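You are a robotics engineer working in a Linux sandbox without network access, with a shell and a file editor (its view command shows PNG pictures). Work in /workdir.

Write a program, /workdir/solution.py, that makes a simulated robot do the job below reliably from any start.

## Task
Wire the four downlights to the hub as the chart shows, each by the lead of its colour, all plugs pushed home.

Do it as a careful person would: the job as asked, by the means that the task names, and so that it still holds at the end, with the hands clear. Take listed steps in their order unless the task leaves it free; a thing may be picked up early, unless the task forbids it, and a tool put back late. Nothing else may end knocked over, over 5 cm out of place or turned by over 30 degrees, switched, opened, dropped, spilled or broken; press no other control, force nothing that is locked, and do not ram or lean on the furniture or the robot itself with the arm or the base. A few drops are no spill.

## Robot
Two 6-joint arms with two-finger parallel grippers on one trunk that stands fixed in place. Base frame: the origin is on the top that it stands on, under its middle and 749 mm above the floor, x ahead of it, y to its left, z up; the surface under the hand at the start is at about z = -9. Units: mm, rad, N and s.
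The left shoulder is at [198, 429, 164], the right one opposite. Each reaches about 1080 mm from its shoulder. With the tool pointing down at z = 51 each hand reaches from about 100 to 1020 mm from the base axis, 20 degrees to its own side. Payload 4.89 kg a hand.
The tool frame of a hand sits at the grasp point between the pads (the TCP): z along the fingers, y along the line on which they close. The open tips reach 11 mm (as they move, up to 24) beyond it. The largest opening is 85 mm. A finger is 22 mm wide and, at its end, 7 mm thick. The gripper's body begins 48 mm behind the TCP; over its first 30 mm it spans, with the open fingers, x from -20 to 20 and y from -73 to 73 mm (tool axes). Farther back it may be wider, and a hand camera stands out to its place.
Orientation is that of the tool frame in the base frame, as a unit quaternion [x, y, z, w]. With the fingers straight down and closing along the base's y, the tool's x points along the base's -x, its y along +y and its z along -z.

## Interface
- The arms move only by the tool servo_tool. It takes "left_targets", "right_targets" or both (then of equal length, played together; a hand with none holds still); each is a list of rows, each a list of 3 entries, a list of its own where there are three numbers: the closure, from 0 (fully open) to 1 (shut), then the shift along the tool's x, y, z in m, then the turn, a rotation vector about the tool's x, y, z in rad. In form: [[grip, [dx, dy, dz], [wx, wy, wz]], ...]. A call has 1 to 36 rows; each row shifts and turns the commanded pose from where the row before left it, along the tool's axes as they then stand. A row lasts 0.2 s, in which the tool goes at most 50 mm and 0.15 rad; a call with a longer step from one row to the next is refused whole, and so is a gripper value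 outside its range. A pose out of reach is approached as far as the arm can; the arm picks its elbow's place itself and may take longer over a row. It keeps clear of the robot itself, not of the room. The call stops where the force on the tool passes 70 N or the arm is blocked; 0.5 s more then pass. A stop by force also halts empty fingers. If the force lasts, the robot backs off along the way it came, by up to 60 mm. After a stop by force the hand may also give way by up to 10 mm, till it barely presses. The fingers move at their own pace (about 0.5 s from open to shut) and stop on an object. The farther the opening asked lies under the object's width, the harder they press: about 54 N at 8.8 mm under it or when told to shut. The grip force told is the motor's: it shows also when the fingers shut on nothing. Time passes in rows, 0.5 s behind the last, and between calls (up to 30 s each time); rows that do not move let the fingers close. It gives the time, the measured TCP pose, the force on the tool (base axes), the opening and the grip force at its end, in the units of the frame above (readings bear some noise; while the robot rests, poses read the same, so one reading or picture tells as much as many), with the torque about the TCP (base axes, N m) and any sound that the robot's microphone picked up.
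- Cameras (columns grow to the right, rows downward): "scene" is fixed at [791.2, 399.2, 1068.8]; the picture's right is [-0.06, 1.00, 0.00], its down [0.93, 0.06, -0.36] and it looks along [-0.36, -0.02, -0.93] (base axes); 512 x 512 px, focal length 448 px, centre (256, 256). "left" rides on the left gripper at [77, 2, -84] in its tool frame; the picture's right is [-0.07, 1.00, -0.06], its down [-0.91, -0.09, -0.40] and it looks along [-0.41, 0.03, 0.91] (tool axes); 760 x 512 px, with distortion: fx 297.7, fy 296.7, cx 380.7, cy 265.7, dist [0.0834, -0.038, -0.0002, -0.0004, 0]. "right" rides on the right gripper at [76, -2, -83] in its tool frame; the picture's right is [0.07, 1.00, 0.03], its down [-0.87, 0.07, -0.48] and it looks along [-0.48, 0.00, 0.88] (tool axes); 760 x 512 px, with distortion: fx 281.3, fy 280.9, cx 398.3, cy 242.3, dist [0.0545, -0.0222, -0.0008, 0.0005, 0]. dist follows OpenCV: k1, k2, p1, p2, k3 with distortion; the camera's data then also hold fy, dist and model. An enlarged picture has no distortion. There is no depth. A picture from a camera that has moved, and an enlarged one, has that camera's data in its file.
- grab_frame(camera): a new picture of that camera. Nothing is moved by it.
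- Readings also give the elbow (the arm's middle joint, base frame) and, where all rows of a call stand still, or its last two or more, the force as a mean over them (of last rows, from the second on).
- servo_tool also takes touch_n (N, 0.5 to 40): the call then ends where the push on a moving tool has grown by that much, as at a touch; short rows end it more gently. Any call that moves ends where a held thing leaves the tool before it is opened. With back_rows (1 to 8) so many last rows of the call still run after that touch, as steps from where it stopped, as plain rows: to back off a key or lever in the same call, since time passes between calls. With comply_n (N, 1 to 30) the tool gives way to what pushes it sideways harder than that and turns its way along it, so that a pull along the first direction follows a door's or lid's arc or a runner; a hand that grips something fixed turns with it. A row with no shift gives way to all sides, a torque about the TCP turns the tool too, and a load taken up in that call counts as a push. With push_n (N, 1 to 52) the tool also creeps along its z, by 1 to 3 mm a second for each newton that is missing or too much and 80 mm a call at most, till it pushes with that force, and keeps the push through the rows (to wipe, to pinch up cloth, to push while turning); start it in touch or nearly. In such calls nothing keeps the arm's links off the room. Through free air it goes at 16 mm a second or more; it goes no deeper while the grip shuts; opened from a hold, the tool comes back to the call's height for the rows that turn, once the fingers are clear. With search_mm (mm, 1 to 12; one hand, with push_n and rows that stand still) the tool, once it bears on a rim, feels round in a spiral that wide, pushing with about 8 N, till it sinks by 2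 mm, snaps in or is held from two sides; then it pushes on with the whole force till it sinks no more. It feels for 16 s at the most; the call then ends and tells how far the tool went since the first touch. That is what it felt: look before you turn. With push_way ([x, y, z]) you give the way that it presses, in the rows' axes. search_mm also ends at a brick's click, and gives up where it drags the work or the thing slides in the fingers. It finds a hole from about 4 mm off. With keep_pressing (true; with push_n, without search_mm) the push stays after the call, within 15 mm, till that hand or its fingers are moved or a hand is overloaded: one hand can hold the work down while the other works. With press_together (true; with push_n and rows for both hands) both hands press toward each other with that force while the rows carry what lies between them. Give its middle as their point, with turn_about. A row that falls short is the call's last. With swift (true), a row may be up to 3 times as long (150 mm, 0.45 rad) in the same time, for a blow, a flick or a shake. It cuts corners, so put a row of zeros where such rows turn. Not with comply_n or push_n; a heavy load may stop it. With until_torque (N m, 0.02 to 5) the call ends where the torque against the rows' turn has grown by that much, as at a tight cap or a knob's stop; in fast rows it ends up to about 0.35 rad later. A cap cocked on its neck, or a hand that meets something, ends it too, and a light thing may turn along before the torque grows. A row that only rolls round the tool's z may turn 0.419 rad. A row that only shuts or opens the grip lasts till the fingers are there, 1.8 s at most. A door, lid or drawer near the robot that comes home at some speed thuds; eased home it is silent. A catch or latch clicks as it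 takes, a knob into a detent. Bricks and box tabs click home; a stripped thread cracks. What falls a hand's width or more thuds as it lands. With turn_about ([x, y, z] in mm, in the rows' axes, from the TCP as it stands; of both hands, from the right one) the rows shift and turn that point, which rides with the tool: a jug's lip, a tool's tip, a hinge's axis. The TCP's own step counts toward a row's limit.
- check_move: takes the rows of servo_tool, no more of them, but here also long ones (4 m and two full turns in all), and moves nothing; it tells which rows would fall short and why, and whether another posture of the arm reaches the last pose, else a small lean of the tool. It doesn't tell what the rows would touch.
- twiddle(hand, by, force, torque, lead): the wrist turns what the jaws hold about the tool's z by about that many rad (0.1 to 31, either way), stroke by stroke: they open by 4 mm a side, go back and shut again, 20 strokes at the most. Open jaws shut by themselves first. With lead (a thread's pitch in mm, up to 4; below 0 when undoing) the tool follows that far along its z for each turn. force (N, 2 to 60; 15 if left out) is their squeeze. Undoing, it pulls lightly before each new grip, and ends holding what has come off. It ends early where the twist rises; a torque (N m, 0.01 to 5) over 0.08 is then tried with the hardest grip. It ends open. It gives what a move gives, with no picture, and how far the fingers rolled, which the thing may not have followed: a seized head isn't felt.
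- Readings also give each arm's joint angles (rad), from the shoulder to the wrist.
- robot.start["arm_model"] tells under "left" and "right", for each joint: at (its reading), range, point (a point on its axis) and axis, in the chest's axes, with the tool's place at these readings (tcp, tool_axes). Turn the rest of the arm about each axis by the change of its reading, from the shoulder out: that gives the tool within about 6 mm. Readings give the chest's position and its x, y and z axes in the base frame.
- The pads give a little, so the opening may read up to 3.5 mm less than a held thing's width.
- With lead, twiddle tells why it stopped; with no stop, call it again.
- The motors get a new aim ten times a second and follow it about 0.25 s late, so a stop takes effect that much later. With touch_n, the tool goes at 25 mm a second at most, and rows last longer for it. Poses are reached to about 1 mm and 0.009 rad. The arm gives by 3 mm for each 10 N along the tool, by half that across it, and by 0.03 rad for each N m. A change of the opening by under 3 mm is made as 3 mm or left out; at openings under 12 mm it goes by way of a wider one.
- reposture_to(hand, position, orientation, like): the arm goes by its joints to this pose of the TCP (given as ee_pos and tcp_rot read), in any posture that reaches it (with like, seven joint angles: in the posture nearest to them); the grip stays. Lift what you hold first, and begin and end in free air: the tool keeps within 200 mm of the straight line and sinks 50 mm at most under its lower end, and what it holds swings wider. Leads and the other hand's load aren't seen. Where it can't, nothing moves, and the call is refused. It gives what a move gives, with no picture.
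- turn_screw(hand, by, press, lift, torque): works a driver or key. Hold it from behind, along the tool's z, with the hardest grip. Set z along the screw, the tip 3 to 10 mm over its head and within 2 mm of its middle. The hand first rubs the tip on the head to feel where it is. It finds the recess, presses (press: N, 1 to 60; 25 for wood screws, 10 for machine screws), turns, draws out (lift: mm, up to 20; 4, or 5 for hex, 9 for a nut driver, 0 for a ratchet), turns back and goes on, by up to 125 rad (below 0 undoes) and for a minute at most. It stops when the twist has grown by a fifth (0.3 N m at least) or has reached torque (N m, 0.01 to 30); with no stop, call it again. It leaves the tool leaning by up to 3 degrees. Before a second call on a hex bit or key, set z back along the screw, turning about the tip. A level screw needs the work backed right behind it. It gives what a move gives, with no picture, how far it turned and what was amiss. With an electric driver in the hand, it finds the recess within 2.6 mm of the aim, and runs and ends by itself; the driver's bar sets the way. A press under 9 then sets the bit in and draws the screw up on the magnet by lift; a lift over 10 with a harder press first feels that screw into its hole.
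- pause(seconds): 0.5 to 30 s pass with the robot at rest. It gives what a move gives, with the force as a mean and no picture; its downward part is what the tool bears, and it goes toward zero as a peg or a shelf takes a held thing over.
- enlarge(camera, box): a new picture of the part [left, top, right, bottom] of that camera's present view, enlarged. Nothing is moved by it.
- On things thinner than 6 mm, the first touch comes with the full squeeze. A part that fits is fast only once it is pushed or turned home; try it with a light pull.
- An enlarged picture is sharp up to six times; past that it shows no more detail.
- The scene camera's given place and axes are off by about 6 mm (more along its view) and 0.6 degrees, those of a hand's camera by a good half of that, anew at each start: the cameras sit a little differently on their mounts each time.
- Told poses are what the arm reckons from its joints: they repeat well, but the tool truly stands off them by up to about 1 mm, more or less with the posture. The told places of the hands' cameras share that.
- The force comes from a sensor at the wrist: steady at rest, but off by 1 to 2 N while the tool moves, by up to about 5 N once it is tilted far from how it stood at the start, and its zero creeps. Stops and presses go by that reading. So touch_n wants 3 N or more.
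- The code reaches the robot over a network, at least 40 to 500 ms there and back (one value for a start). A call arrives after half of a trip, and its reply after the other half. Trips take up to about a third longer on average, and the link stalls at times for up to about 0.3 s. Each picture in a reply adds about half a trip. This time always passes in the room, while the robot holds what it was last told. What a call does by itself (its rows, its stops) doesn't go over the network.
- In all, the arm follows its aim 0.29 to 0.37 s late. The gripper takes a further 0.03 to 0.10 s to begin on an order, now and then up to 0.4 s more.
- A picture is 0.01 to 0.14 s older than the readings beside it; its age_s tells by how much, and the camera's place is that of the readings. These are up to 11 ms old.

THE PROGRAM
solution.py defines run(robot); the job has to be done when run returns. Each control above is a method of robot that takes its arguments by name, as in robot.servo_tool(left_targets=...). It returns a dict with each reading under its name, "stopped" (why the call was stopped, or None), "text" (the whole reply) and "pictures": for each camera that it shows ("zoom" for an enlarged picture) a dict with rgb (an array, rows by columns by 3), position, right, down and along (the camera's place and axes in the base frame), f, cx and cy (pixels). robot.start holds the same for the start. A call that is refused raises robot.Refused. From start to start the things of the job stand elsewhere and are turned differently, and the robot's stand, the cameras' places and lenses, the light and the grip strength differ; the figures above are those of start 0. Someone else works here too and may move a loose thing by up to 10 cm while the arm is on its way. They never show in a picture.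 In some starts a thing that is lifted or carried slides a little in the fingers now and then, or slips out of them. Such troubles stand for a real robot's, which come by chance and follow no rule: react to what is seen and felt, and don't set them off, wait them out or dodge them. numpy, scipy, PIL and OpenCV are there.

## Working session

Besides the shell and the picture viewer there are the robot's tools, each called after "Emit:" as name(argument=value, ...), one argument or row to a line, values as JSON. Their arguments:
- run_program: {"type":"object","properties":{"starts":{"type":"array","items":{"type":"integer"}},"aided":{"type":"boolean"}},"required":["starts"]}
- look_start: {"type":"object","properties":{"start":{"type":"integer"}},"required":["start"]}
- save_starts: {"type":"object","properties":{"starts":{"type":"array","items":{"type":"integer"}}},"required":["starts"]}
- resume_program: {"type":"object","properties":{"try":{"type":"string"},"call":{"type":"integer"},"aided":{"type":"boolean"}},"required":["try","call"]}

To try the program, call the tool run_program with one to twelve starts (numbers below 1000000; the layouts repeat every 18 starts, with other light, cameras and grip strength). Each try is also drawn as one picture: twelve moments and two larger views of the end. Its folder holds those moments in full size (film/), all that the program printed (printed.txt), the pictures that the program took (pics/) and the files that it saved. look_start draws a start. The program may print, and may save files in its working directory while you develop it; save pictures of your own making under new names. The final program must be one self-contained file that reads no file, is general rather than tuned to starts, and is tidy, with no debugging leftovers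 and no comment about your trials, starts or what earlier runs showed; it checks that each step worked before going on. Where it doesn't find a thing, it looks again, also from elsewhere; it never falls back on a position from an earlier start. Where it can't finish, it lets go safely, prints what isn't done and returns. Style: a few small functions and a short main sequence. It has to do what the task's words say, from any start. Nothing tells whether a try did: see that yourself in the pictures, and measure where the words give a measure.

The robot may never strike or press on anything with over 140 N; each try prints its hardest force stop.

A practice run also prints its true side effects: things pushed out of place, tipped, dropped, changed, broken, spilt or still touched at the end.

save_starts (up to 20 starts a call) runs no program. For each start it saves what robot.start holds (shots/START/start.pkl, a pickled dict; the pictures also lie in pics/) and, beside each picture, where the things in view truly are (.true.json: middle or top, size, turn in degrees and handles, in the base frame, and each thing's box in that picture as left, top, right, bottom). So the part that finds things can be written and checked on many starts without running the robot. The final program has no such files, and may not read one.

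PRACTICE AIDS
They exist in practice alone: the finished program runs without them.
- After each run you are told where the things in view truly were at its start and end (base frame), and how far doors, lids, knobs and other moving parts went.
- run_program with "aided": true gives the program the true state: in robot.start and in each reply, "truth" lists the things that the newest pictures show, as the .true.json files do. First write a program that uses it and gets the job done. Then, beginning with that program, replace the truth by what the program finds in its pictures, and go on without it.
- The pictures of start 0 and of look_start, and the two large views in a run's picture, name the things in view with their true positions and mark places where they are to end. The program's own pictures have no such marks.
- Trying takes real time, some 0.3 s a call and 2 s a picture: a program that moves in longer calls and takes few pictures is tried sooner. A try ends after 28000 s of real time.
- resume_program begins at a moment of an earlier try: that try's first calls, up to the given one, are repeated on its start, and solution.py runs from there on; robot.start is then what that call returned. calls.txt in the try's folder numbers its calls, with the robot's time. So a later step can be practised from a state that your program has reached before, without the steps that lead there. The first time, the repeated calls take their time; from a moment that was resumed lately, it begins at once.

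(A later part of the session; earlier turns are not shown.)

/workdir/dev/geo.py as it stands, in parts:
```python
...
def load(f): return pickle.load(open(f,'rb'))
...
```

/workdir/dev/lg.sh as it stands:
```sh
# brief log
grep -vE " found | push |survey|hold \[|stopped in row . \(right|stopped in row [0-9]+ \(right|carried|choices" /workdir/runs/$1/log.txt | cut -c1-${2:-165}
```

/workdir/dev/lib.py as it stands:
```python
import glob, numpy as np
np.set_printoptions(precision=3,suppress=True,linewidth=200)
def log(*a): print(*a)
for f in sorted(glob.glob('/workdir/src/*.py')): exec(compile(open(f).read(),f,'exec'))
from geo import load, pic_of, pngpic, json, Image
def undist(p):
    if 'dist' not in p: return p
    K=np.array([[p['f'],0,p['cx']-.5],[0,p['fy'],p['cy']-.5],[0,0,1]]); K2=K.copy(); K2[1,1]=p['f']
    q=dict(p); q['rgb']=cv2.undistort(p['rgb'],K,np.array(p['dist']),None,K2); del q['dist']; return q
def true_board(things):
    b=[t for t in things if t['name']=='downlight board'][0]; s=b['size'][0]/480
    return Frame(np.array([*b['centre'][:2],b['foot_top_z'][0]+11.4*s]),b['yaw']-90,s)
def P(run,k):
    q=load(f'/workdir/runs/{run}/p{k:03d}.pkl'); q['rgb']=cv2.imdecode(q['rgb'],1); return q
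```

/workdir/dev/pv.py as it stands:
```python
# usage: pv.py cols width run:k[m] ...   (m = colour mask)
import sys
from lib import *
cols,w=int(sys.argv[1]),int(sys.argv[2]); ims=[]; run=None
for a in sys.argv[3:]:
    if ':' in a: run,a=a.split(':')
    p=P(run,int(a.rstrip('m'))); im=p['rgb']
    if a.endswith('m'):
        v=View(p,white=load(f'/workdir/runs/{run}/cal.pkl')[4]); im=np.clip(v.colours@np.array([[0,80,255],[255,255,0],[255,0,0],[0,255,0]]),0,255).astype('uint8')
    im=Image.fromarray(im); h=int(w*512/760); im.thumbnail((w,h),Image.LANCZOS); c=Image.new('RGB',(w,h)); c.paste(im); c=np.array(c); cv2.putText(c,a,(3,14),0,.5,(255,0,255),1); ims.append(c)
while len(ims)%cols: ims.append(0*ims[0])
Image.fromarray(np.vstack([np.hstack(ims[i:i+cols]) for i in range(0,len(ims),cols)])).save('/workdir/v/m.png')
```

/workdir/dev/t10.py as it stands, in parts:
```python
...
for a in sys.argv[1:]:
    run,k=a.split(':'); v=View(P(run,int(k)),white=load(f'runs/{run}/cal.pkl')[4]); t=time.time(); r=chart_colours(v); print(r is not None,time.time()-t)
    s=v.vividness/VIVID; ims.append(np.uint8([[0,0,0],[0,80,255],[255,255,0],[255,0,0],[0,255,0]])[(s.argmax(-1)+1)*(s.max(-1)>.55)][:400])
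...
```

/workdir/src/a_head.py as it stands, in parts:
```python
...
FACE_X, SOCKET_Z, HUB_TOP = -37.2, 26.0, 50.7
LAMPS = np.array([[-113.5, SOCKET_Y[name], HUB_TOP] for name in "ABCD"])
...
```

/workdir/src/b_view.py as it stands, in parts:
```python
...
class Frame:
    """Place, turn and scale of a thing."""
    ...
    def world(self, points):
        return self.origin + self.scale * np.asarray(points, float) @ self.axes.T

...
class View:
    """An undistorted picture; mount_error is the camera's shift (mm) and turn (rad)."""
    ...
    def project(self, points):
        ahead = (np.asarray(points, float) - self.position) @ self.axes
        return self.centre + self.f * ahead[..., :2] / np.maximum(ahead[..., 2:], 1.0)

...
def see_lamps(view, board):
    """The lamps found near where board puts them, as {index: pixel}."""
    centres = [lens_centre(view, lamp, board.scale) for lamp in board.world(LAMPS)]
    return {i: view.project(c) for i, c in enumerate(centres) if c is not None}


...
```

View /workdir/runs/012_start10/film.png

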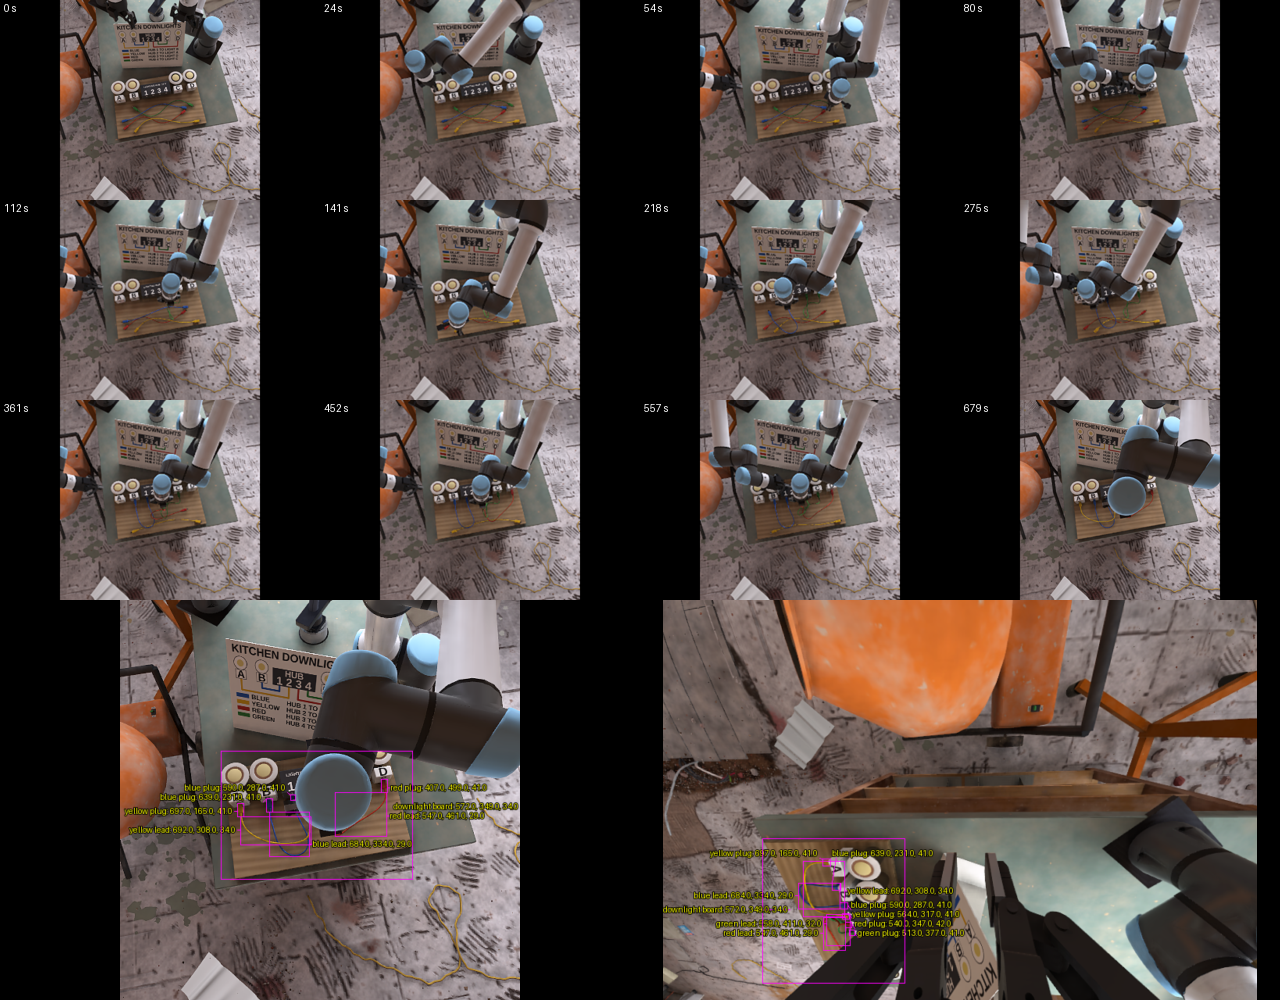

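```bash
cd /workdir && export PYTHONPATH=dev:$PYTHONPATH; for s in 15 9 10; do grep -E "adjust|board |lamps" runs/012_start$s/log.txt | cut -c1-130; grep inspect runs/012_start$s/log.txt | head -4| cut -c1-130; done; grep -h verify runs/012_start{15,9,10}/log.txt | cut -d' ' -f4- | paste - - - - ; python dev/pv.py 4 390 012_start3:63 69 84 86 88 93 156 160 235 246 012_start9:29 27
```

```text
[18 30.7] lamps [[], [0, 1], [0, 1], [2, 3], [], [0, 1, 2, 3]]
[18 30.7] adjust 0.21 0.54
[20 32.1] board [453.04 250.95   4.23] 39.7 1.07 err [-0.96  2.94 10.71 -0.03 -0.41 -0.22] white [1.06 0.98 0.96] ([453.0, 249.0, 
[29 47.7] inspect green [ -1.47 190.86   8.82] [99.46  0.16  0.53] 0.01 true [-1.27  0.41 -3.67] tilt 90
[58 94.6] inspect green [  32.3  -156.03    8.49] [-118.43   -0.79   -0.16] 0.01 true [ 0.45 -0.44 -3.32] tilt 90
[88 147.4] inspect blue [  67.99 -194.94    7.92] [-64.53   0.33  -3.69] 0.03 true [ 0.97 -0.53 -2.7 ] tilt 90
[117 191.4] inspect blue [ 69.34 154.85   9.46] [103.09  -1.35   5.27] 0.05 true [-1.14  0.27 -4.36] tilt 90
[18 32.6] lamps [[0, 1], [0, 1], [0, 1], [2, 3], [2, 3], [0, 1, 2, 3]]
[18 32.6] adjust 0.18 0.59
[20 34.0] board [472.53 318.74   6.99] 45.85 1.13 err [ 5.9   1.78 -1.9   0.05 -0.14 -0.16] white [1.09 0.97 0.94] ([472.0, 319.0,
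[29 49.5] inspect green [  11.17 -146.15    7.62] [-140.78   -0.29    1.65] 0.01 true [-0.12  0.35 -2.59] tilt 90
[57 101.7] inspect green [-18.32 178.3    6.65] [150.46   0.21  -0.19] 0.02 true [ 0.75 -0.17 -1.49] tilt 90
[84 149.7] inspect blue [  67.16 -190.66    7.65] [-95.21  -0.8   -3.1 ] 0.04 true [-0.07  0.12 -2.62] tilt 90
[112 194.5] inspect blue [ 66.33 160.41   7.15] [98.28 -0.15 -0.72] 0.01 true [-0.04  0.08 -2.06] tilt 90
[18 31.9] lamps [[0], [0, 1], [0, 1], [2, 3], [2], [0, 1, 2, 3]]
[18 31.9] adjust 0.19 0.55
[20 33.2] board [568.74 351.85  12.53] 41.05 1.11 err [ 1.11  1.29 -3.32  0.16 -0.09 -0.13] white [1.06 0.98 0.96] ([568.0, 351.0,
[29 49.4] inspect green [ 42.63 176.27   8.3 ] [51.38  0.66  4.3 ] 0.03 true [ 0.23 -0.24 -2.76] tilt 90
[56 92.6] inspect green [  11.09 -126.63    7.77] [-136.46    0.23   -1.36] 0.01 true [-0.17 -0.52 -2.17] tilt 90
[83 142.4] inspect blue [  68.99 -187.9     8.74] [-79.4   -1.38  -6.99] 0.08 true [-0.81 -0.24 -3.25] tilt 90
[110 188.9] inspect blue [ 47.14 133.28  10.46] [87.44  9.14  5.79] 0.06 true [-0.05 -0.04 -2.16] tilt 79
A [-0.14  0.23  0.  ] 0.01	B [ 0.03  0.09 -0.  ] 0.07	1 [ 0.29  0.56 -0.  ] 0.08	2 [0.07 0.43 0.  ] 0.03
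3 [ 0.38 -0.04  0.  ] 0.03	4 [ 0.62  0.09 -0.  ] 0.06	C [ 0.15 -0.16  0.  ] 0.01	D [ 0.29  0.16 -0.  ] 0.05
A [-1.14  0.29 -0.01] 0.23	B [-0.2   0.94 -0.  ] 0.05	1 [ 0.11  0.6  -0.  ] 0.07	2 [-0.27  0.78 -0.  ] 0.21
3 [0.04 0.33 0.  ] 0.01	4 [ 0.49  0.25 -0.  ] 0.08	C [-0.64  0.08 -0.  ] 0.04	D [ 0.17  0.43 -0.  ] 0.03
```

View /workdir/v/m.png

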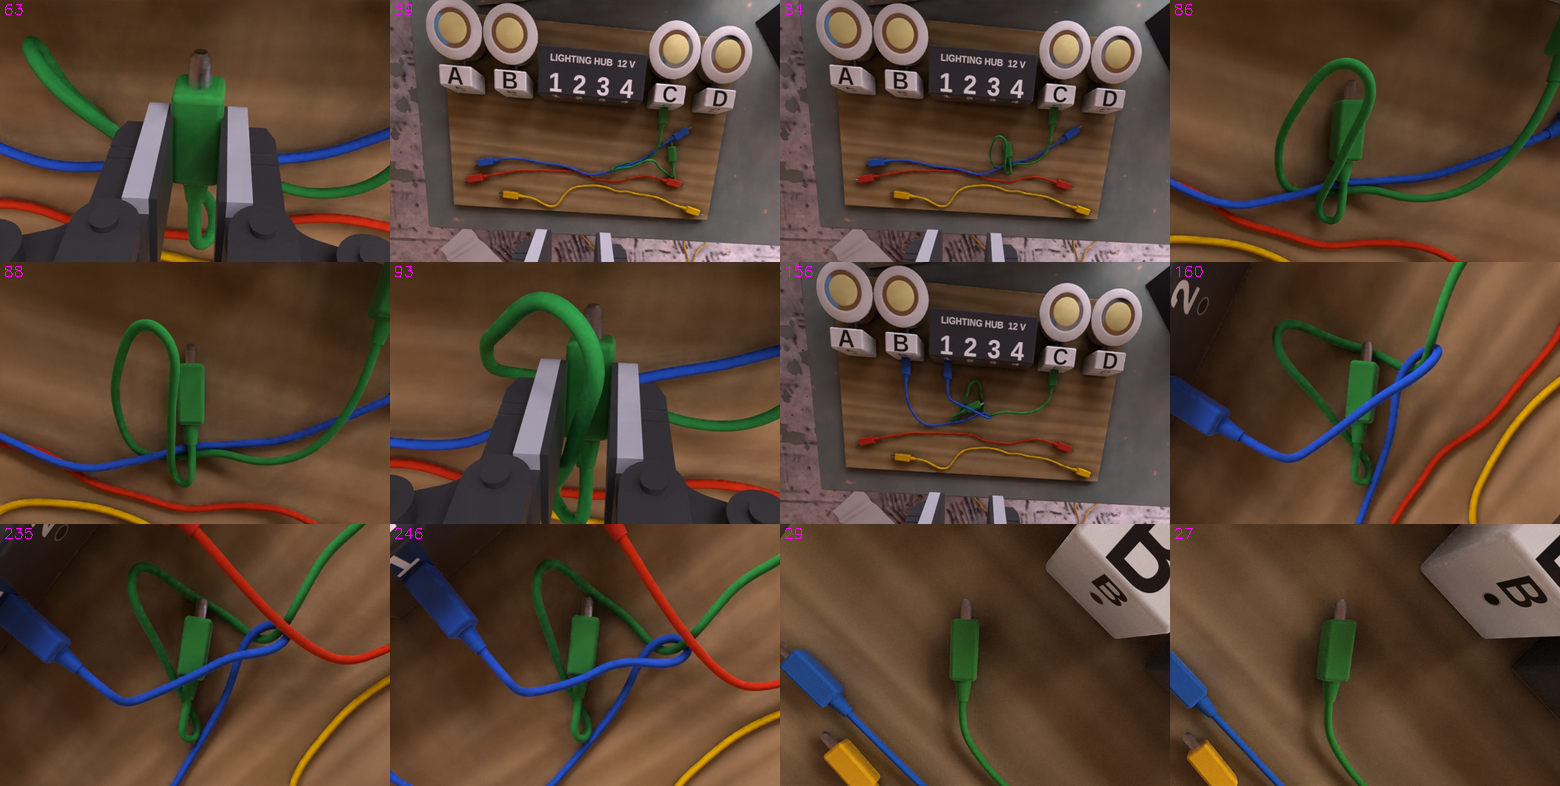

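```bash
cd /workdir && export PYTHONPATH=dev:$PYTHONPATH; cat > dev/t11.py <<'EOF'
from lib import *
runs=['012_start15','012_start3','012_start9','012_start10']
for run in runs:
    o,yaw,s,e,w=load(f'runs/{run}/cal.pkl'); b=Frame(o,yaw,s); top=o[2]+HUB_TOP*s
    S=[(p,see_lamps(View(p,e),b)) for p in [P(run,k) for k in range(8,20,2)]]
    r2=run.replace('012','010')
    if run in runs[:2]: S+=[(p,see_lamps(View(p,e),b)) for p in [P(r2,k) for k in range(7,17,2)]]
    T=true_board(S[0][0]['truth']+S[5][0]['truth'])
    def mis(x,n):
        fr=Frame(np.array([x[0],x[1],top-HUB_TOP*x[3]]),x[2],x[3]); out=[0.3*x[4:10]/[3,3,7,.007,.007,.007]]
        L=LAMPS.copy(); L[1,1]-=x[10]; L[2,1]+=x[10]; L[1:3,0]+=x[11]
        for p,ls in S[:n]:
            v=View(p,x[4:10]); v.f*=1+x[12]*FF; out+=[(v.project(fr.world(L[i]))-q)*200/v.f for i,q in ls.items()]
        return np.concatenate(out+[x[12:13]*.01])
    for FF in (0,1):
      for n in sorted({6,len(S)}):
        f=least_squares(mis,[*o[:2],yaw,s,*e,0,0,0],args=(n,),x_scale='jac')
        print(run,n,'s',round(f.x[3],4),round(T.scale,4),'ez',e[2].round(1),f.x[4:7],'inner',f.x[10:],'res',f.fun.std().round(2), 'top-table',round((top-(T.origin[2]-11.4*T.scale))/s,2))
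EOF
python dev/t11.py
```

```text
012_start15 6 s 1.0673 1.0688 ez 10.7 [-1.084  2.849 13.078] inner [0.647 0.037 0.   ] res 0.15 top-table 62.12
012_start15 11 s 1.0669 1.0688 ez 10.7 [-1.027  2.943 13.582] inner [0.806 0.022 0.   ] res 0.23 top-table 62.12
012_start15 6 s 1.0674 1.0688 ez 10.7 [-1.092  2.921 12.885] inner [0.611 0.036 0.001] res 0.15 top-table 62.12
012_start15 11 s 1.0669 1.0688 ez 10.7 [-1.006  2.832 13.741] inner [ 0.822  0.021 -0.001] res 0.22 top-table 62.12
012_start3 6 s 1.058 1.0604 ez -0.0 [-0.104  1.13   2.226] inner [0.674 0.039 0.   ] res 0.1 top-table 62.23
012_start3 11 s 1.0576 1.0604 ez -0.0 [0.04  1.049 2.487] inner [0.761 0.017 0.   ] res 0.12 top-table 62.23
012_start3 6 s 1.0578 1.0604 ez -0.0 [-0.115  1.015  2.56 ] inner [ 0.732  0.04  -0.001] res 0.1 top-table 62.23
012_start3 11 s 1.0576 1.0604 ez -0.0 [0.034 1.136 2.347] inner [0.747 0.018 0.001] res 0.12 top-table 62.23
012_start9 6 s 1.126 1.1292 ez -1.9 [ 5.856  1.745 -0.218] inner [0.705 0.022 0.   ] res 0.13 top-table 62.21
012_start9 6 s 1.1258 1.1292 ez -1.9 [5.851 1.657 0.072] inner [ 0.755  0.022 -0.001] res 0.13 top-table 62.21
012_start10 6 s 1.1085 1.1104 ez -3.3 [ 0.924  1.333 -0.651] inner [0.764 0.072 0.   ] res 0.08 top-table 61.97
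012_start10 6 s 1.108 1.1104 ez -3.3 [0.863 1.115 0.175] inner [ 0.91   0.07  -0.003] res 0.07 top-table 61.97
```

```bash
cd /workdir && export PYTHONPATH=dev:$PYTHONPATH; grep -h -B9 "FAILED the" runs/012_start10/log.txt runs/012_start15/log.txt | grep -E "held|push|FAILED|inspect|gripped" | cut -c1-150; sh dev/lg.sh 012_start10 | grep -A3 "=== plug 3" | grep -E "===|inspect" | cut -c1-100; python dev/pv.py 4 390 012_start15:8 16 012_start10:8 16 $(grep "===" runs/012_start10/log.txt | sed 's/\[\([0-9]*\) .*/\1/' | tail -12)
```

```text
[86 148.6] gripped 0.16 [  2.26  -0.   -17.86] -1.12 [-0.2 -1.   0.5]
[88 156.5] held blue [   9.66 -119.7    44.27] [-179.8    -0.63    0.01] 0.02 [ 0.18  0.25 -0.03] slid 0.18 13.5 true [-0.11 -0.5  -2.76] tilt 89
[94 166.5]   push 9.0 [8.83 0.11 0.46] [-0.23  0.2  -0.7 ] 
[95 167.4]   push 6.5 [8.53 0.37 0.36] [ 5.83 -0.31 -0.4 ] 
[96 168.3]   push 4.0 [8.39 0.36 0.56] [11.53  1.36 -1.  ] 
[97 169.3]   push 1.5 [7.96 0.33 0.46] [20.17 -0.59 -2.7 ] 
[100 173.4] FAILED the plug didn't go into socket B
[140 254.6] gripped 0.16 [  1.63   0.   -17.5 ] 1.62 [ 0.3 -1.7  0.4]
[142 261.0] held blue [   9.   -120.25   44.28] [179.96  -4.05  -0.01] 0.02 [ 0.83  0.34 -0.25] slid 0.92 13.5 true [-0.17  0.1  -2.76] tilt 91
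[148 272.0]   push 9.0 [ 9.27 -0.09  0.12] [ 0.61  0.4  -0.3 ] 
[149 272.9]   push 6.5 [8.9  0.1  0.12] [ 5.9  -1.28  0.  ] 
[150 273.9]   push 4.0 [8.83 0.02 0.22] [15.29 -0.68 -1.2 ] 
[153 278.0] FAILED the plug didn't go into socket B
[201 371.9]   push 9.0 [ 8.97 -0.19  0.45] [0.84 0.2  0.1 ] 
[202 372.8]   push 6.5 [8.89 0.02 0.35] [ 6.58 -0.81 -0.2 ] 
[203 373.7]   push 4.0 [8.67 0.08 0.65] [15.65 -0.73 -1.7 ] 
[206 378.7] FAILED the plug didn't go into socket 3
[255 463.2]   push 6.5 [ 8.46 -0.11  0.51] [ 5.09 -0.85 -0.5 ] 
[256 464.1]   push 4.0 [ 8.24 -0.05  0.71] [11.39  0.3  -0.7 ] 
[257 465.0]   push 1.5 [ 7.74 -0.02  1.31] [19.51 -1.34 -3.  ] 
[260 471.0] FAILED the plug didn't go into socket 3
[270 486.1] inspect red [28.89 80.48 13.58] [-154.79   24.77   -2.2 ] 0.03 true [-0.28 -0.06 -2.63] tilt 64
[273 493.3] gripped -0.14 [  1.67  -0.   -18.11] 0.26 [-0.1 -2.3  2. ]
[274 494.7]   > hardest press of base, trunk or arm so far: 52 N | stopped in row 5 (left hand): the held thing left the tool; the commanded pose is n
[274 494.7] FAILED the plug didn't get to its socket
[286 513.0] gripped 0.76 [  7.74  -0.   -17.4 ] 0.08 [ 0.5 -1.1  1. ]
[288 520.4] held red [ 8.21 17.49 44.  ] [-179.98   -4.2    -0.17] 0.06 [ 1.84  0.22 -0.55] slid 2.02 14.1 true [-1.11 -0.63 -4.45] tilt 90
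[288 520.4] FAILED the red plug has shifted in the fingers
[120 197.7] gripped 0.35 [  2.08  -0.   -17.95] -1.2 [0.5 0.1 0.5]
[122 219.2] held blue [  9.91 -53.3   44.85] [179.95  -0.41  -0.  ] 0.02 [ 0.76 -0.38 -0.25] slid 0.8 13.2 true [-1.15  0.74 -4.24] tilt 89
[128 229.4]   push 8.6 [ 8.22 -0.21  0.95] [0.73 0.56 0.2 ] 
[129 230.3]   push 6.1 [ 7.85 -0.04  0.75] [ 6.38 -1.4  -0.2 ] 
[130 231.3]   push 3.6 [7.63 0.01 1.05] [13.15 -0.13 -0.1 ] 
[131 232.2]   push 1.1 [ 7.35 -0.01  1.35] [21.56  1.86 -1.  ] 
[134 236.7] FAILED the plug didn't go into socket 1
[186 328.2] === plug 3 red
[190 333.7] inspect red [ 103.46 -191.94    8.8 ] [-59.46  -0.46  -3.3 ] 0.04 true [-0.5   0.31 -3.3
[239 434.3] === plug 3 red
[243 439.6] inspect red [31.49 13.7  11.99] [-72.43   4.98 -17.77] 0.02 true [-0.94 -0.12 -3.86] til
[266 482.1] === plug 3 red
[270 486.1] inspect red [28.89 80.48 13.58] [-154.79   24.77   -2.2 ] 0.03 true [-0.28 -0.06 -2.63] 
[279 502.5] === plug 3 red
[283 506.5] inspect red [27.59 81.26 14.9 ] [-150.4    13.28    8.28] 0.02 true [-0.45 -0.46 -3.09] 
[294 529.2] === plug 3 red
[298 533.1] inspect red [ 9.69 28.77 13.28] [-136.38   24.5     1.18] 0.02 true [-0.6  -0.64 -2.3 ] 
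```

View /workdir/v/m.png

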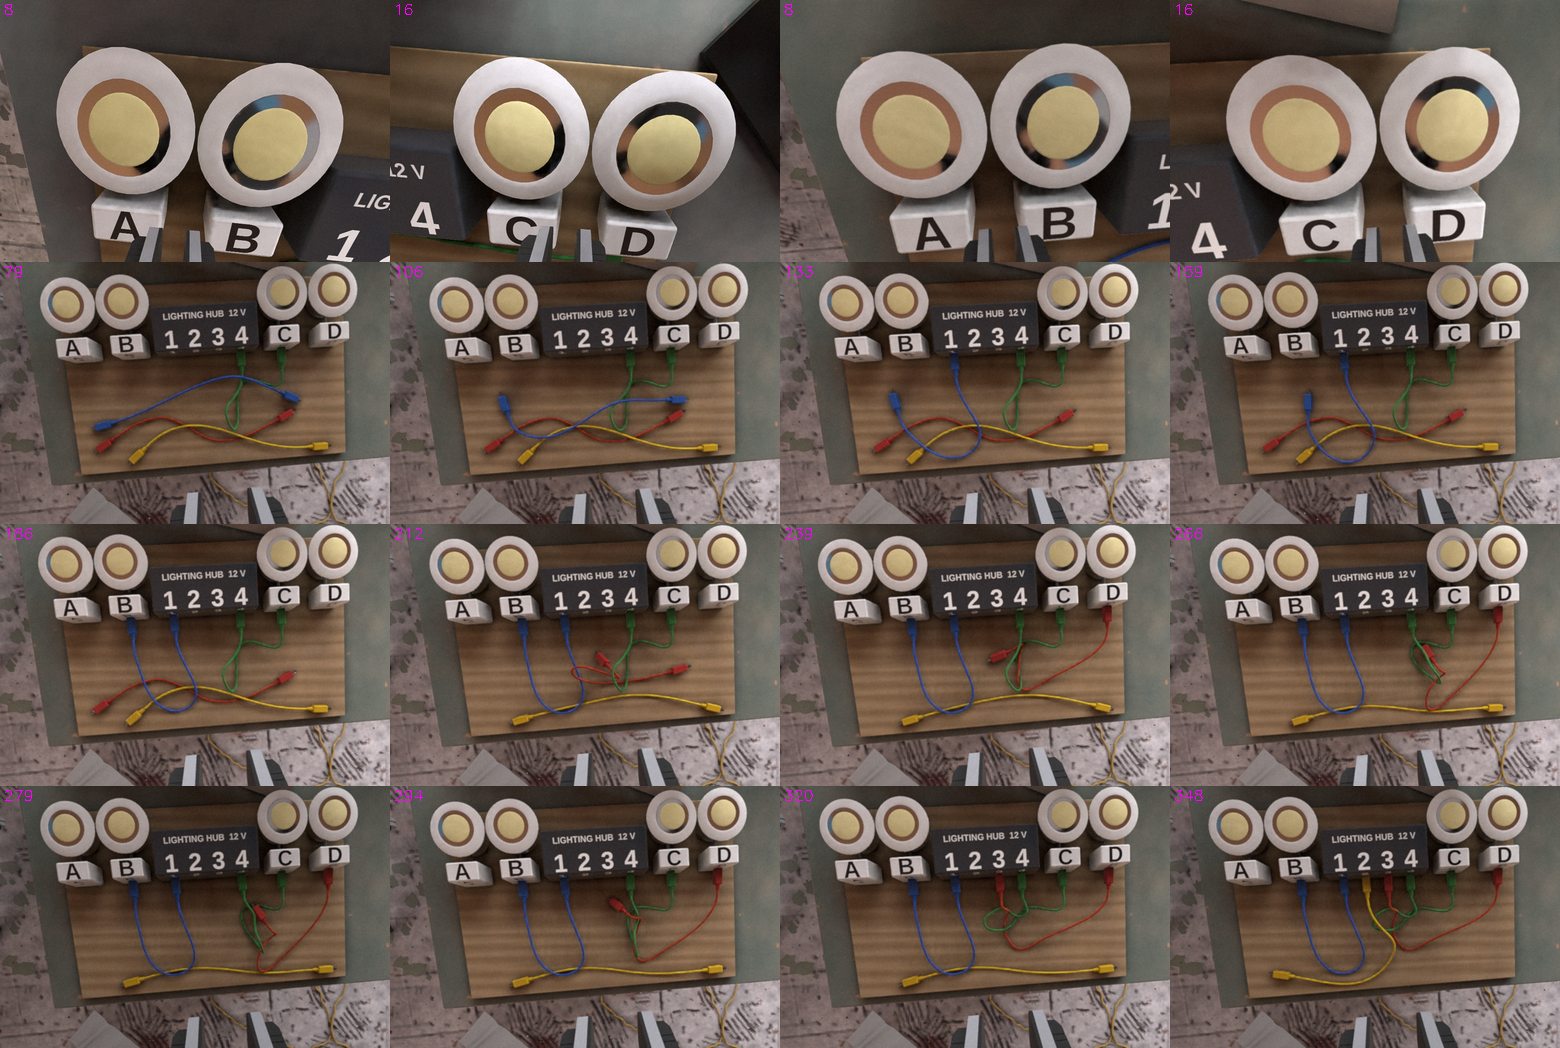

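```bash
cd /workdir && wc -l src/*.py dev/* && cat src/a_head.py src/b_view.py src/b_wchart.py
```

```text
   45 src/a_head.py
  198 src/b_view.py
   26 src/b_wchart.py
  100 src/c_plug.py
   58 src/d_grasp.py
  101 src/e_arm.py
  356 src/f_job.py
   60 dev/base.py
    1 dev/build.sh
   25 dev/e1.py
   25 dev/e2.py
   34 dev/e3.py
   43 dev/e4.py
   49 dev/e5.py
   32 dev/e6.py
   23 dev/e7.py
   13 dev/ed.py
   29 dev/geo.py
    2 dev/lg.sh
   14 dev/lib.py
   15 dev/m1.py
   20 dev/m2.py
    8 dev/mk.py
    9 dev/mont.py
   12 dev/pv.py
   13 dev/t1.py
    7 dev/t10.py
   18 dev/t11.py
   22 dev/t2.py
   30 dev/t3.py
   28 dev/t4.py
   10 dev/t5.py
   16 dev/t6.py
   12 dev/t7.py
   15 dev/t8.py
   11 dev/t9.py
   44 dev/wrap.py
 1524 total
"""Wire four downlights to their hub as the chart shows.

The right hand holds the board down; the left hand looks, picks each plug and
pushes it home. Lengths are in mm, angles in degrees unless said otherwise.
"""
import itertools
from collections import Counter
from contextlib import contextmanager
from dataclasses import dataclass, replace
from functools import cached_property

import cv2
import numpy as np
from scipy import ndimage
from scipy.optimize import least_squares
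from scipy.spatial.transform import Rotation
from scipy.special import ndtr

UP = np.array([0.0, 0.0, 1.0])
COLOURS = ("blue", "yellow", "red", "green")
VIVID = np.float32([0.36, 0.52, 0.5, 0.24])    # from where on each stands out from wood and shade

# The board's build at scale 1, from the middle of its top face:
# x towards its front, y along the row from light A to light D, z up.
BOARD_HALF = (155.0, 240.0)
SOCKET_Y = {"A": -200, "B": -120, "1": -54, "2": -18, "3": 18, "4": 54, "C": 120, "D": 200}
FACE_X, SOCKET_Z, HUB_TOP = -37.2, 26.0, 50.7
LAMPS = np.array([[-113.5, SOCKET_Y[name], HUB_TOP] for name in "ABCD"])
LENS_R, BEZEL_R, RIM_R = 19.0, 25.0, 37.5
# Hub and connector boxes as (back x, from y, to y).
HUB = (-103, -79.5, 79.5)
BOXES = [(-66, y - 22.5, y + 22.5) for y in LAMPS[:, 1]]
# Where the other hand holds the board down for each socket: nearly in line with the push.
HOLD_SPOTS = {"A": (-120, -231), "B": (-113, -168), "1": (-82, -120), "2": (-113, -88),
              "3": (-88, -40), "4": (-88, -5), "C": (-88, 58), "D": (-82, 120)}

# A plug at scale 1, from the middle of its body, x towards the barrel.
BODY_HALF, BODY_SIDE, BARREL, SLEEVE = 13.0, 6.0, 9.0, 10.0
LEAD = 380.0        # from plug to plug of a stretched lead

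FINGERTIP = 24.0    # how far the nearly shut fingers reach beyond the TCP


class Failed(Exception):
    """A step did not work out."""


# ---------------------------------------------------------------- geometry

def turn(yaw, pitch=0.0, roll=0.0):
    """Axes turned by yaw, then nose down by pitch, then rolled."""
    return Rotation.from_euler("ZYX", [yaw, pitch, roll], degrees=True).as_matrix()


def tool_axes(pose):
    """Tool axes of a pose [x, y, z, yaw, pitch, roll]; upright means fingers down."""
    return turn(*pose[3:]) * [1, -1, -1]


def wrap(angle):
    return (angle + 180) % 360 - 180


def heading(vector):
    return np.degrees(np.arctan2(vector[1], vector[0]))


def grid(xs, ys, zs):
    return np.stack(np.meshgrid(xs, ys, zs, indexing="ij"), -1).astype(float)


@dataclass
class Frame:
    """Place, turn and scale of a thing."""
    origin: np.ndarray
    yaw: float
    scale: float = 1.0
    pitch: float = 0.0
    roll: float = 0.0

    @property
    def axes(self):
        return turn(self.yaw, self.pitch, self.roll)

    def world(self, points):
        return self.origin + self.scale * np.asarray(points, float) @ self.axes.T

    def local(self, points):
        return (points - self.origin) @ self.axes / self.scale


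class View:
    """An undistorted picture; mount_error is the camera's shift (mm) and turn (rad)."""

    def __init__(self, picture, mount_error=np.zeros(6), white=np.ones(3)):
        self.picture = picture
        told = np.column_stack([picture[k] for k in ("right", "down", "along")])
        self.position = picture["position"] + told @ mount_error[:3]
        self.axes = told @ Rotation.from_rotvec(mount_error[3:]).as_matrix()
        self.f = picture["f"]
        self.centre = np.array([picture["cx"], picture["cy"]]) - 0.5
        self.white = white

    @cached_property
    def rgb(self):
        return (self.picture["rgb"] / self.white).astype(np.float32)

    @cached_property
    def vividness(self):
        """How vivid each of COLOURS is in each pixel."""
        r, g, b = cv2.split(cv2.GaussianBlur(self.rgb, (0, 0), 0.7))
        top = np.maximum(np.maximum(r, g), b) + 8
        return np.dstack([b - (r + g) / 2, np.minimum(r, 1.2 * g) - 1.3 * b,
                          r - np.maximum(g, b), g - np.maximum(r, b)]) / top[..., None]

    @cached_property
    def colours(self):
        """How much each pixel has each of COLOURS, from 0 to 1."""
        return np.clip(0.5 + (self.vividness - VIVID) / 0.2, 0, 1)

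    def project(self, points):
        ahead = (np.asarray(points, float) - self.position) @ self.axes
        return self.centre + self.f * ahead[..., :2] / np.maximum(ahead[..., 2:], 1.0)

    def sample(self, image, points):
        """The image at a 2-D array of world points; 0 outside the picture."""
        return cv2.remap(image, self.project(points).astype(np.float32), None, cv2.INTER_LINEAR)

    def slide(self, points, z):
        """The points moved along their lines of sight to height z."""
        rays = points - self.position
        return self.position + rays * (z - self.position[2]) / rays[..., 2:]


def peaks(score, window, least):
    """Indices of the local maxima above least, best first."""
    found = np.argwhere((score == ndimage.maximum_filter(score, window)) & (score > least))
    return found[np.argsort(-score[tuple(found.T)])]


# ---------------------------------------------------------------- the board

def paint_lamp(radius):
    """Rough colours of a lamp at these distances from its middle."""
    shades = np.float32([[210, 200, 130], [90, 80, 70], [210, 210, 210], [80, 70, 60]])
    return shades[np.searchsorted([LENS_R, BEZEL_R, RIM_R], radius)]


def board_likeness(view, board):
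    """How well the picture matches the lamps, and the boxes and hub before them, at this place."""
    points = grid(np.arange(-156, -30, 2), np.arange(-244, 245, 2), HUB_TOP)[:, :, 0]
    model = paint_lamp(np.linalg.norm(points[:, :, None] - LAMPS, axis=-1).min(-1))
    x, y = points[..., 0], points[..., 1]
    for (back, left, right), shade in [(HUB, 70)] + [(box, 180) for box in BOXES]:
        model[(x > back) & (x < FACE_X) & (y > left) & (y < right)] = shade
    seen = view.sample(view.rgb, board.world(points))
    front = x[:, 0] > BOXES[0][0]
    pairs = [(seen[~front], model[~front]), (cv2.blur(seen[front], (13, 13)), cv2.blur(model[front], (13, 13)))]
    return np.mean([cv2.matchTemplate(a, b, cv2.TM_CCOEFF_NORMED) for a, b in pairs])


def in_fittings(board, points, margin=0.0):
    """Which points lie in the hub, a connector box or the row of lamps."""
    x, y, z = np.moveaxis(board.local(points), -1, 0)
    inside = (x < LAMPS[0, 0] + RIM_R + margin) & (np.abs(y) < BOARD_HALF[1] + margin)
    for _, left, right in [HUB] + BOXES:
        inside |= (x < FACE_X + margin) & (y > left - margin) & (y < right + margin)
    return inside & (z < HUB_TOP + margin)


def spot_board(view, top=5.0):
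    """The board's rough place from pairs of lamp-like spots, or None."""
    points = grid(np.arange(-100, 1100, 2), np.arange(-700, 1000, 2), top + LAMPS[0, 2])[:, :, 0]
    seen = view.sample(view.rgb, points)
    radius = np.hypot(*np.mgrid[-44:45:2, -44:45:2])
    score = np.max([cv2.matchTemplate(seen, cv2.blur(paint_lamp(radius / s), (2, 2)), cv2.TM_CCOEFF_NORMED)
                    for s in (0.92, 1.0, 1.08, 1.16, 1.24)], axis=0)
    spots = [points[i + 22, j + 22] for i, j in peaks(score, 15, 0.4)[:8]]
    boards = []
    for (p, q), (a, b) in itertools.product(itertools.permutations(spots, 2), itertools.combinations(LAMPS, 2)):
        board = Frame(p, heading(q - p) - 90, np.linalg.norm(q - p) / np.linalg.norm(b - a))
        if 0.85 < board.scale < 1.3:
            boards.append(Frame(board.world(-a), board.yaw, board.scale))
    best = max(boards, key=lambda board: board_likeness(view, board), default=None)
    return best if best and board_likeness(view, best) > 0.5 else None


def lens_centre(view, guess, scale):
    """The middle of the lamp's lens near guess (at guess's height), or None."""
    span = np.arange(-64, 65.0)
    points = guess + scale * grid(span, span, 0)[:, :, 0]
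    model = paint_lamp(np.hypot(*np.mgrid[-28:29, -28:29]))
    score = cv2.matchTemplate(view.sample(view.rgb, points), model, cv2.TM_CCOEFF_NORMED)
    i, j = np.unravel_index(score.argmax(), score.shape)
    centre = points[i + 28, j + 28]
    angles = np.radians(np.arange(0, 360, 4))
    spokes = np.column_stack([np.cos(angles), np.sin(angles), 0 * angles])
    radii = scale * (LENS_R + np.arange(-3.5, 3.5, 0.1))
    profile = view.sample(view.rgb, centre + spokes[:, None] * radii[:, None])
    change = np.linalg.norm(ndimage.gaussian_filter1d(profile, 5, axis=1, order=1), axis=-1)
    edge = spokes[:, :2] * radii[change.argmax(1), None]
    fit = least_squares(lambda c: np.linalg.norm(edge - c[:2], axis=1) - c[2],
                        [0, 0, scale * LENS_R], loss="cauchy", f_scale=0.2)
    if score.max() < 0.35 or np.mean(np.abs(fit.fun) < 0.5) < 0.7:
        return None
    return centre + [*fit.x[:2], 0]


def see_lamps(view, board):
    """The lamps found near where board puts them, as {index: pixel}."""
    centres = [lens_centre(view, lamp, board.scale) for lamp in board.world(LAMPS)]
    return {i: view.project(c) for i, c in enumerate(centres) if c is not None}


def adjust(board, sightings, hub_top):
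    """Board and camera mount error that fit the lamp sightings and the felt hub top."""
    def unpack(x):
        return Frame(np.array([x[0], x[1], hub_top - HUB_TOP * x[3]]), x[2], x[3]), x[4:]

    def misses(x):
        frame, error = unpack(x)
        out = [0.3 * error / [3, 3, 7, 0.007, 0.007, 0.007]]
        for picture, lamps in sightings:
            view = View(picture, error)
            out += [(view.project(frame.world(LAMPS[i])) - pixel) * 200 / view.f for i, pixel in lamps.items()]
        return np.concatenate(out)

    start = [*board.origin[:2], board.yaw, board.scale, *np.zeros(6)]
    fit = least_squares(misses, start, loss="soft_l1", f_scale=0.5, x_scale="jac")
    log("adjust", np.std(fit.fun), np.abs(fit.fun).max())  # DEV
    counts = Counter(i for _, lamps in sightings for i in lamps)
    if min(counts[i] for i in range(len(LAMPS))) < 2 or np.mean(np.abs(fit.fun) > 1.5) > 0.06:
        raise Failed("the views of the board don't agree")
    return unpack(fit.x)


def rim_colour(view, board):
    """The colour cast of the lamps' white rims."""
    around = 31 * np.array([turn(angle)[:, 0] for angle in range(0, 360, 5)])
    seen = view.sample(view.rgb, board.world(LAMPS[:, None] + around)).reshape(-1, 3)
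    seen = seen[seen.min(1) > 0]
    seen = seen[seen.max(1) <= max(245, np.percentile(seen.max(1), 10))]
    return np.median(seen / seen.mean(1, keepdims=True), axis=0)


# ---------------------------------------------------------------- the chart

def chart_colours(view):
    """The colour that the chart gives each socket, or None.

    A line just under the chart's terminals crosses all eight wire ends in the sockets' order.
    """
    strength = view.vividness / VIVID
    labels = np.uint8((strength.argmax(-1) + 1) * (strength.max(-1) > 0.55))
    height, width = labels.shape
    votes = Counter()
    for angle in range(-40, 41):
        turned = cv2.getRotationMatrix2D((width / 2, height / 2), angle, 1)
        for row in cv2.warpAffine(labels, turned, (width, height), flags=cv2.INTER_NEAREST):
            starts = 1 + np.flatnonzero((row[1:] > 0) & (row[:-1] == 0))
            for i in range(len(starts) - 7):
                ends, gaps = row[starts[i:i + 8]].tolist(), np.diff(starts[i:i + 8])
                if len(set(ends[2:6])) == len(set(ends[:2] + ends[6:])) == 4 and gaps.max() < 4 * gaps.min():
                    votes[tuple(ends)] += 1
    log("chart", votes)  # DEV
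    for ends, count in votes.most_common(1):
        if count >= max(15, 0.8 * votes.total()):
            return {socket: COLOURS[end - 1] for socket, end in zip(SOCKET_Y, ends)}
    return None
```

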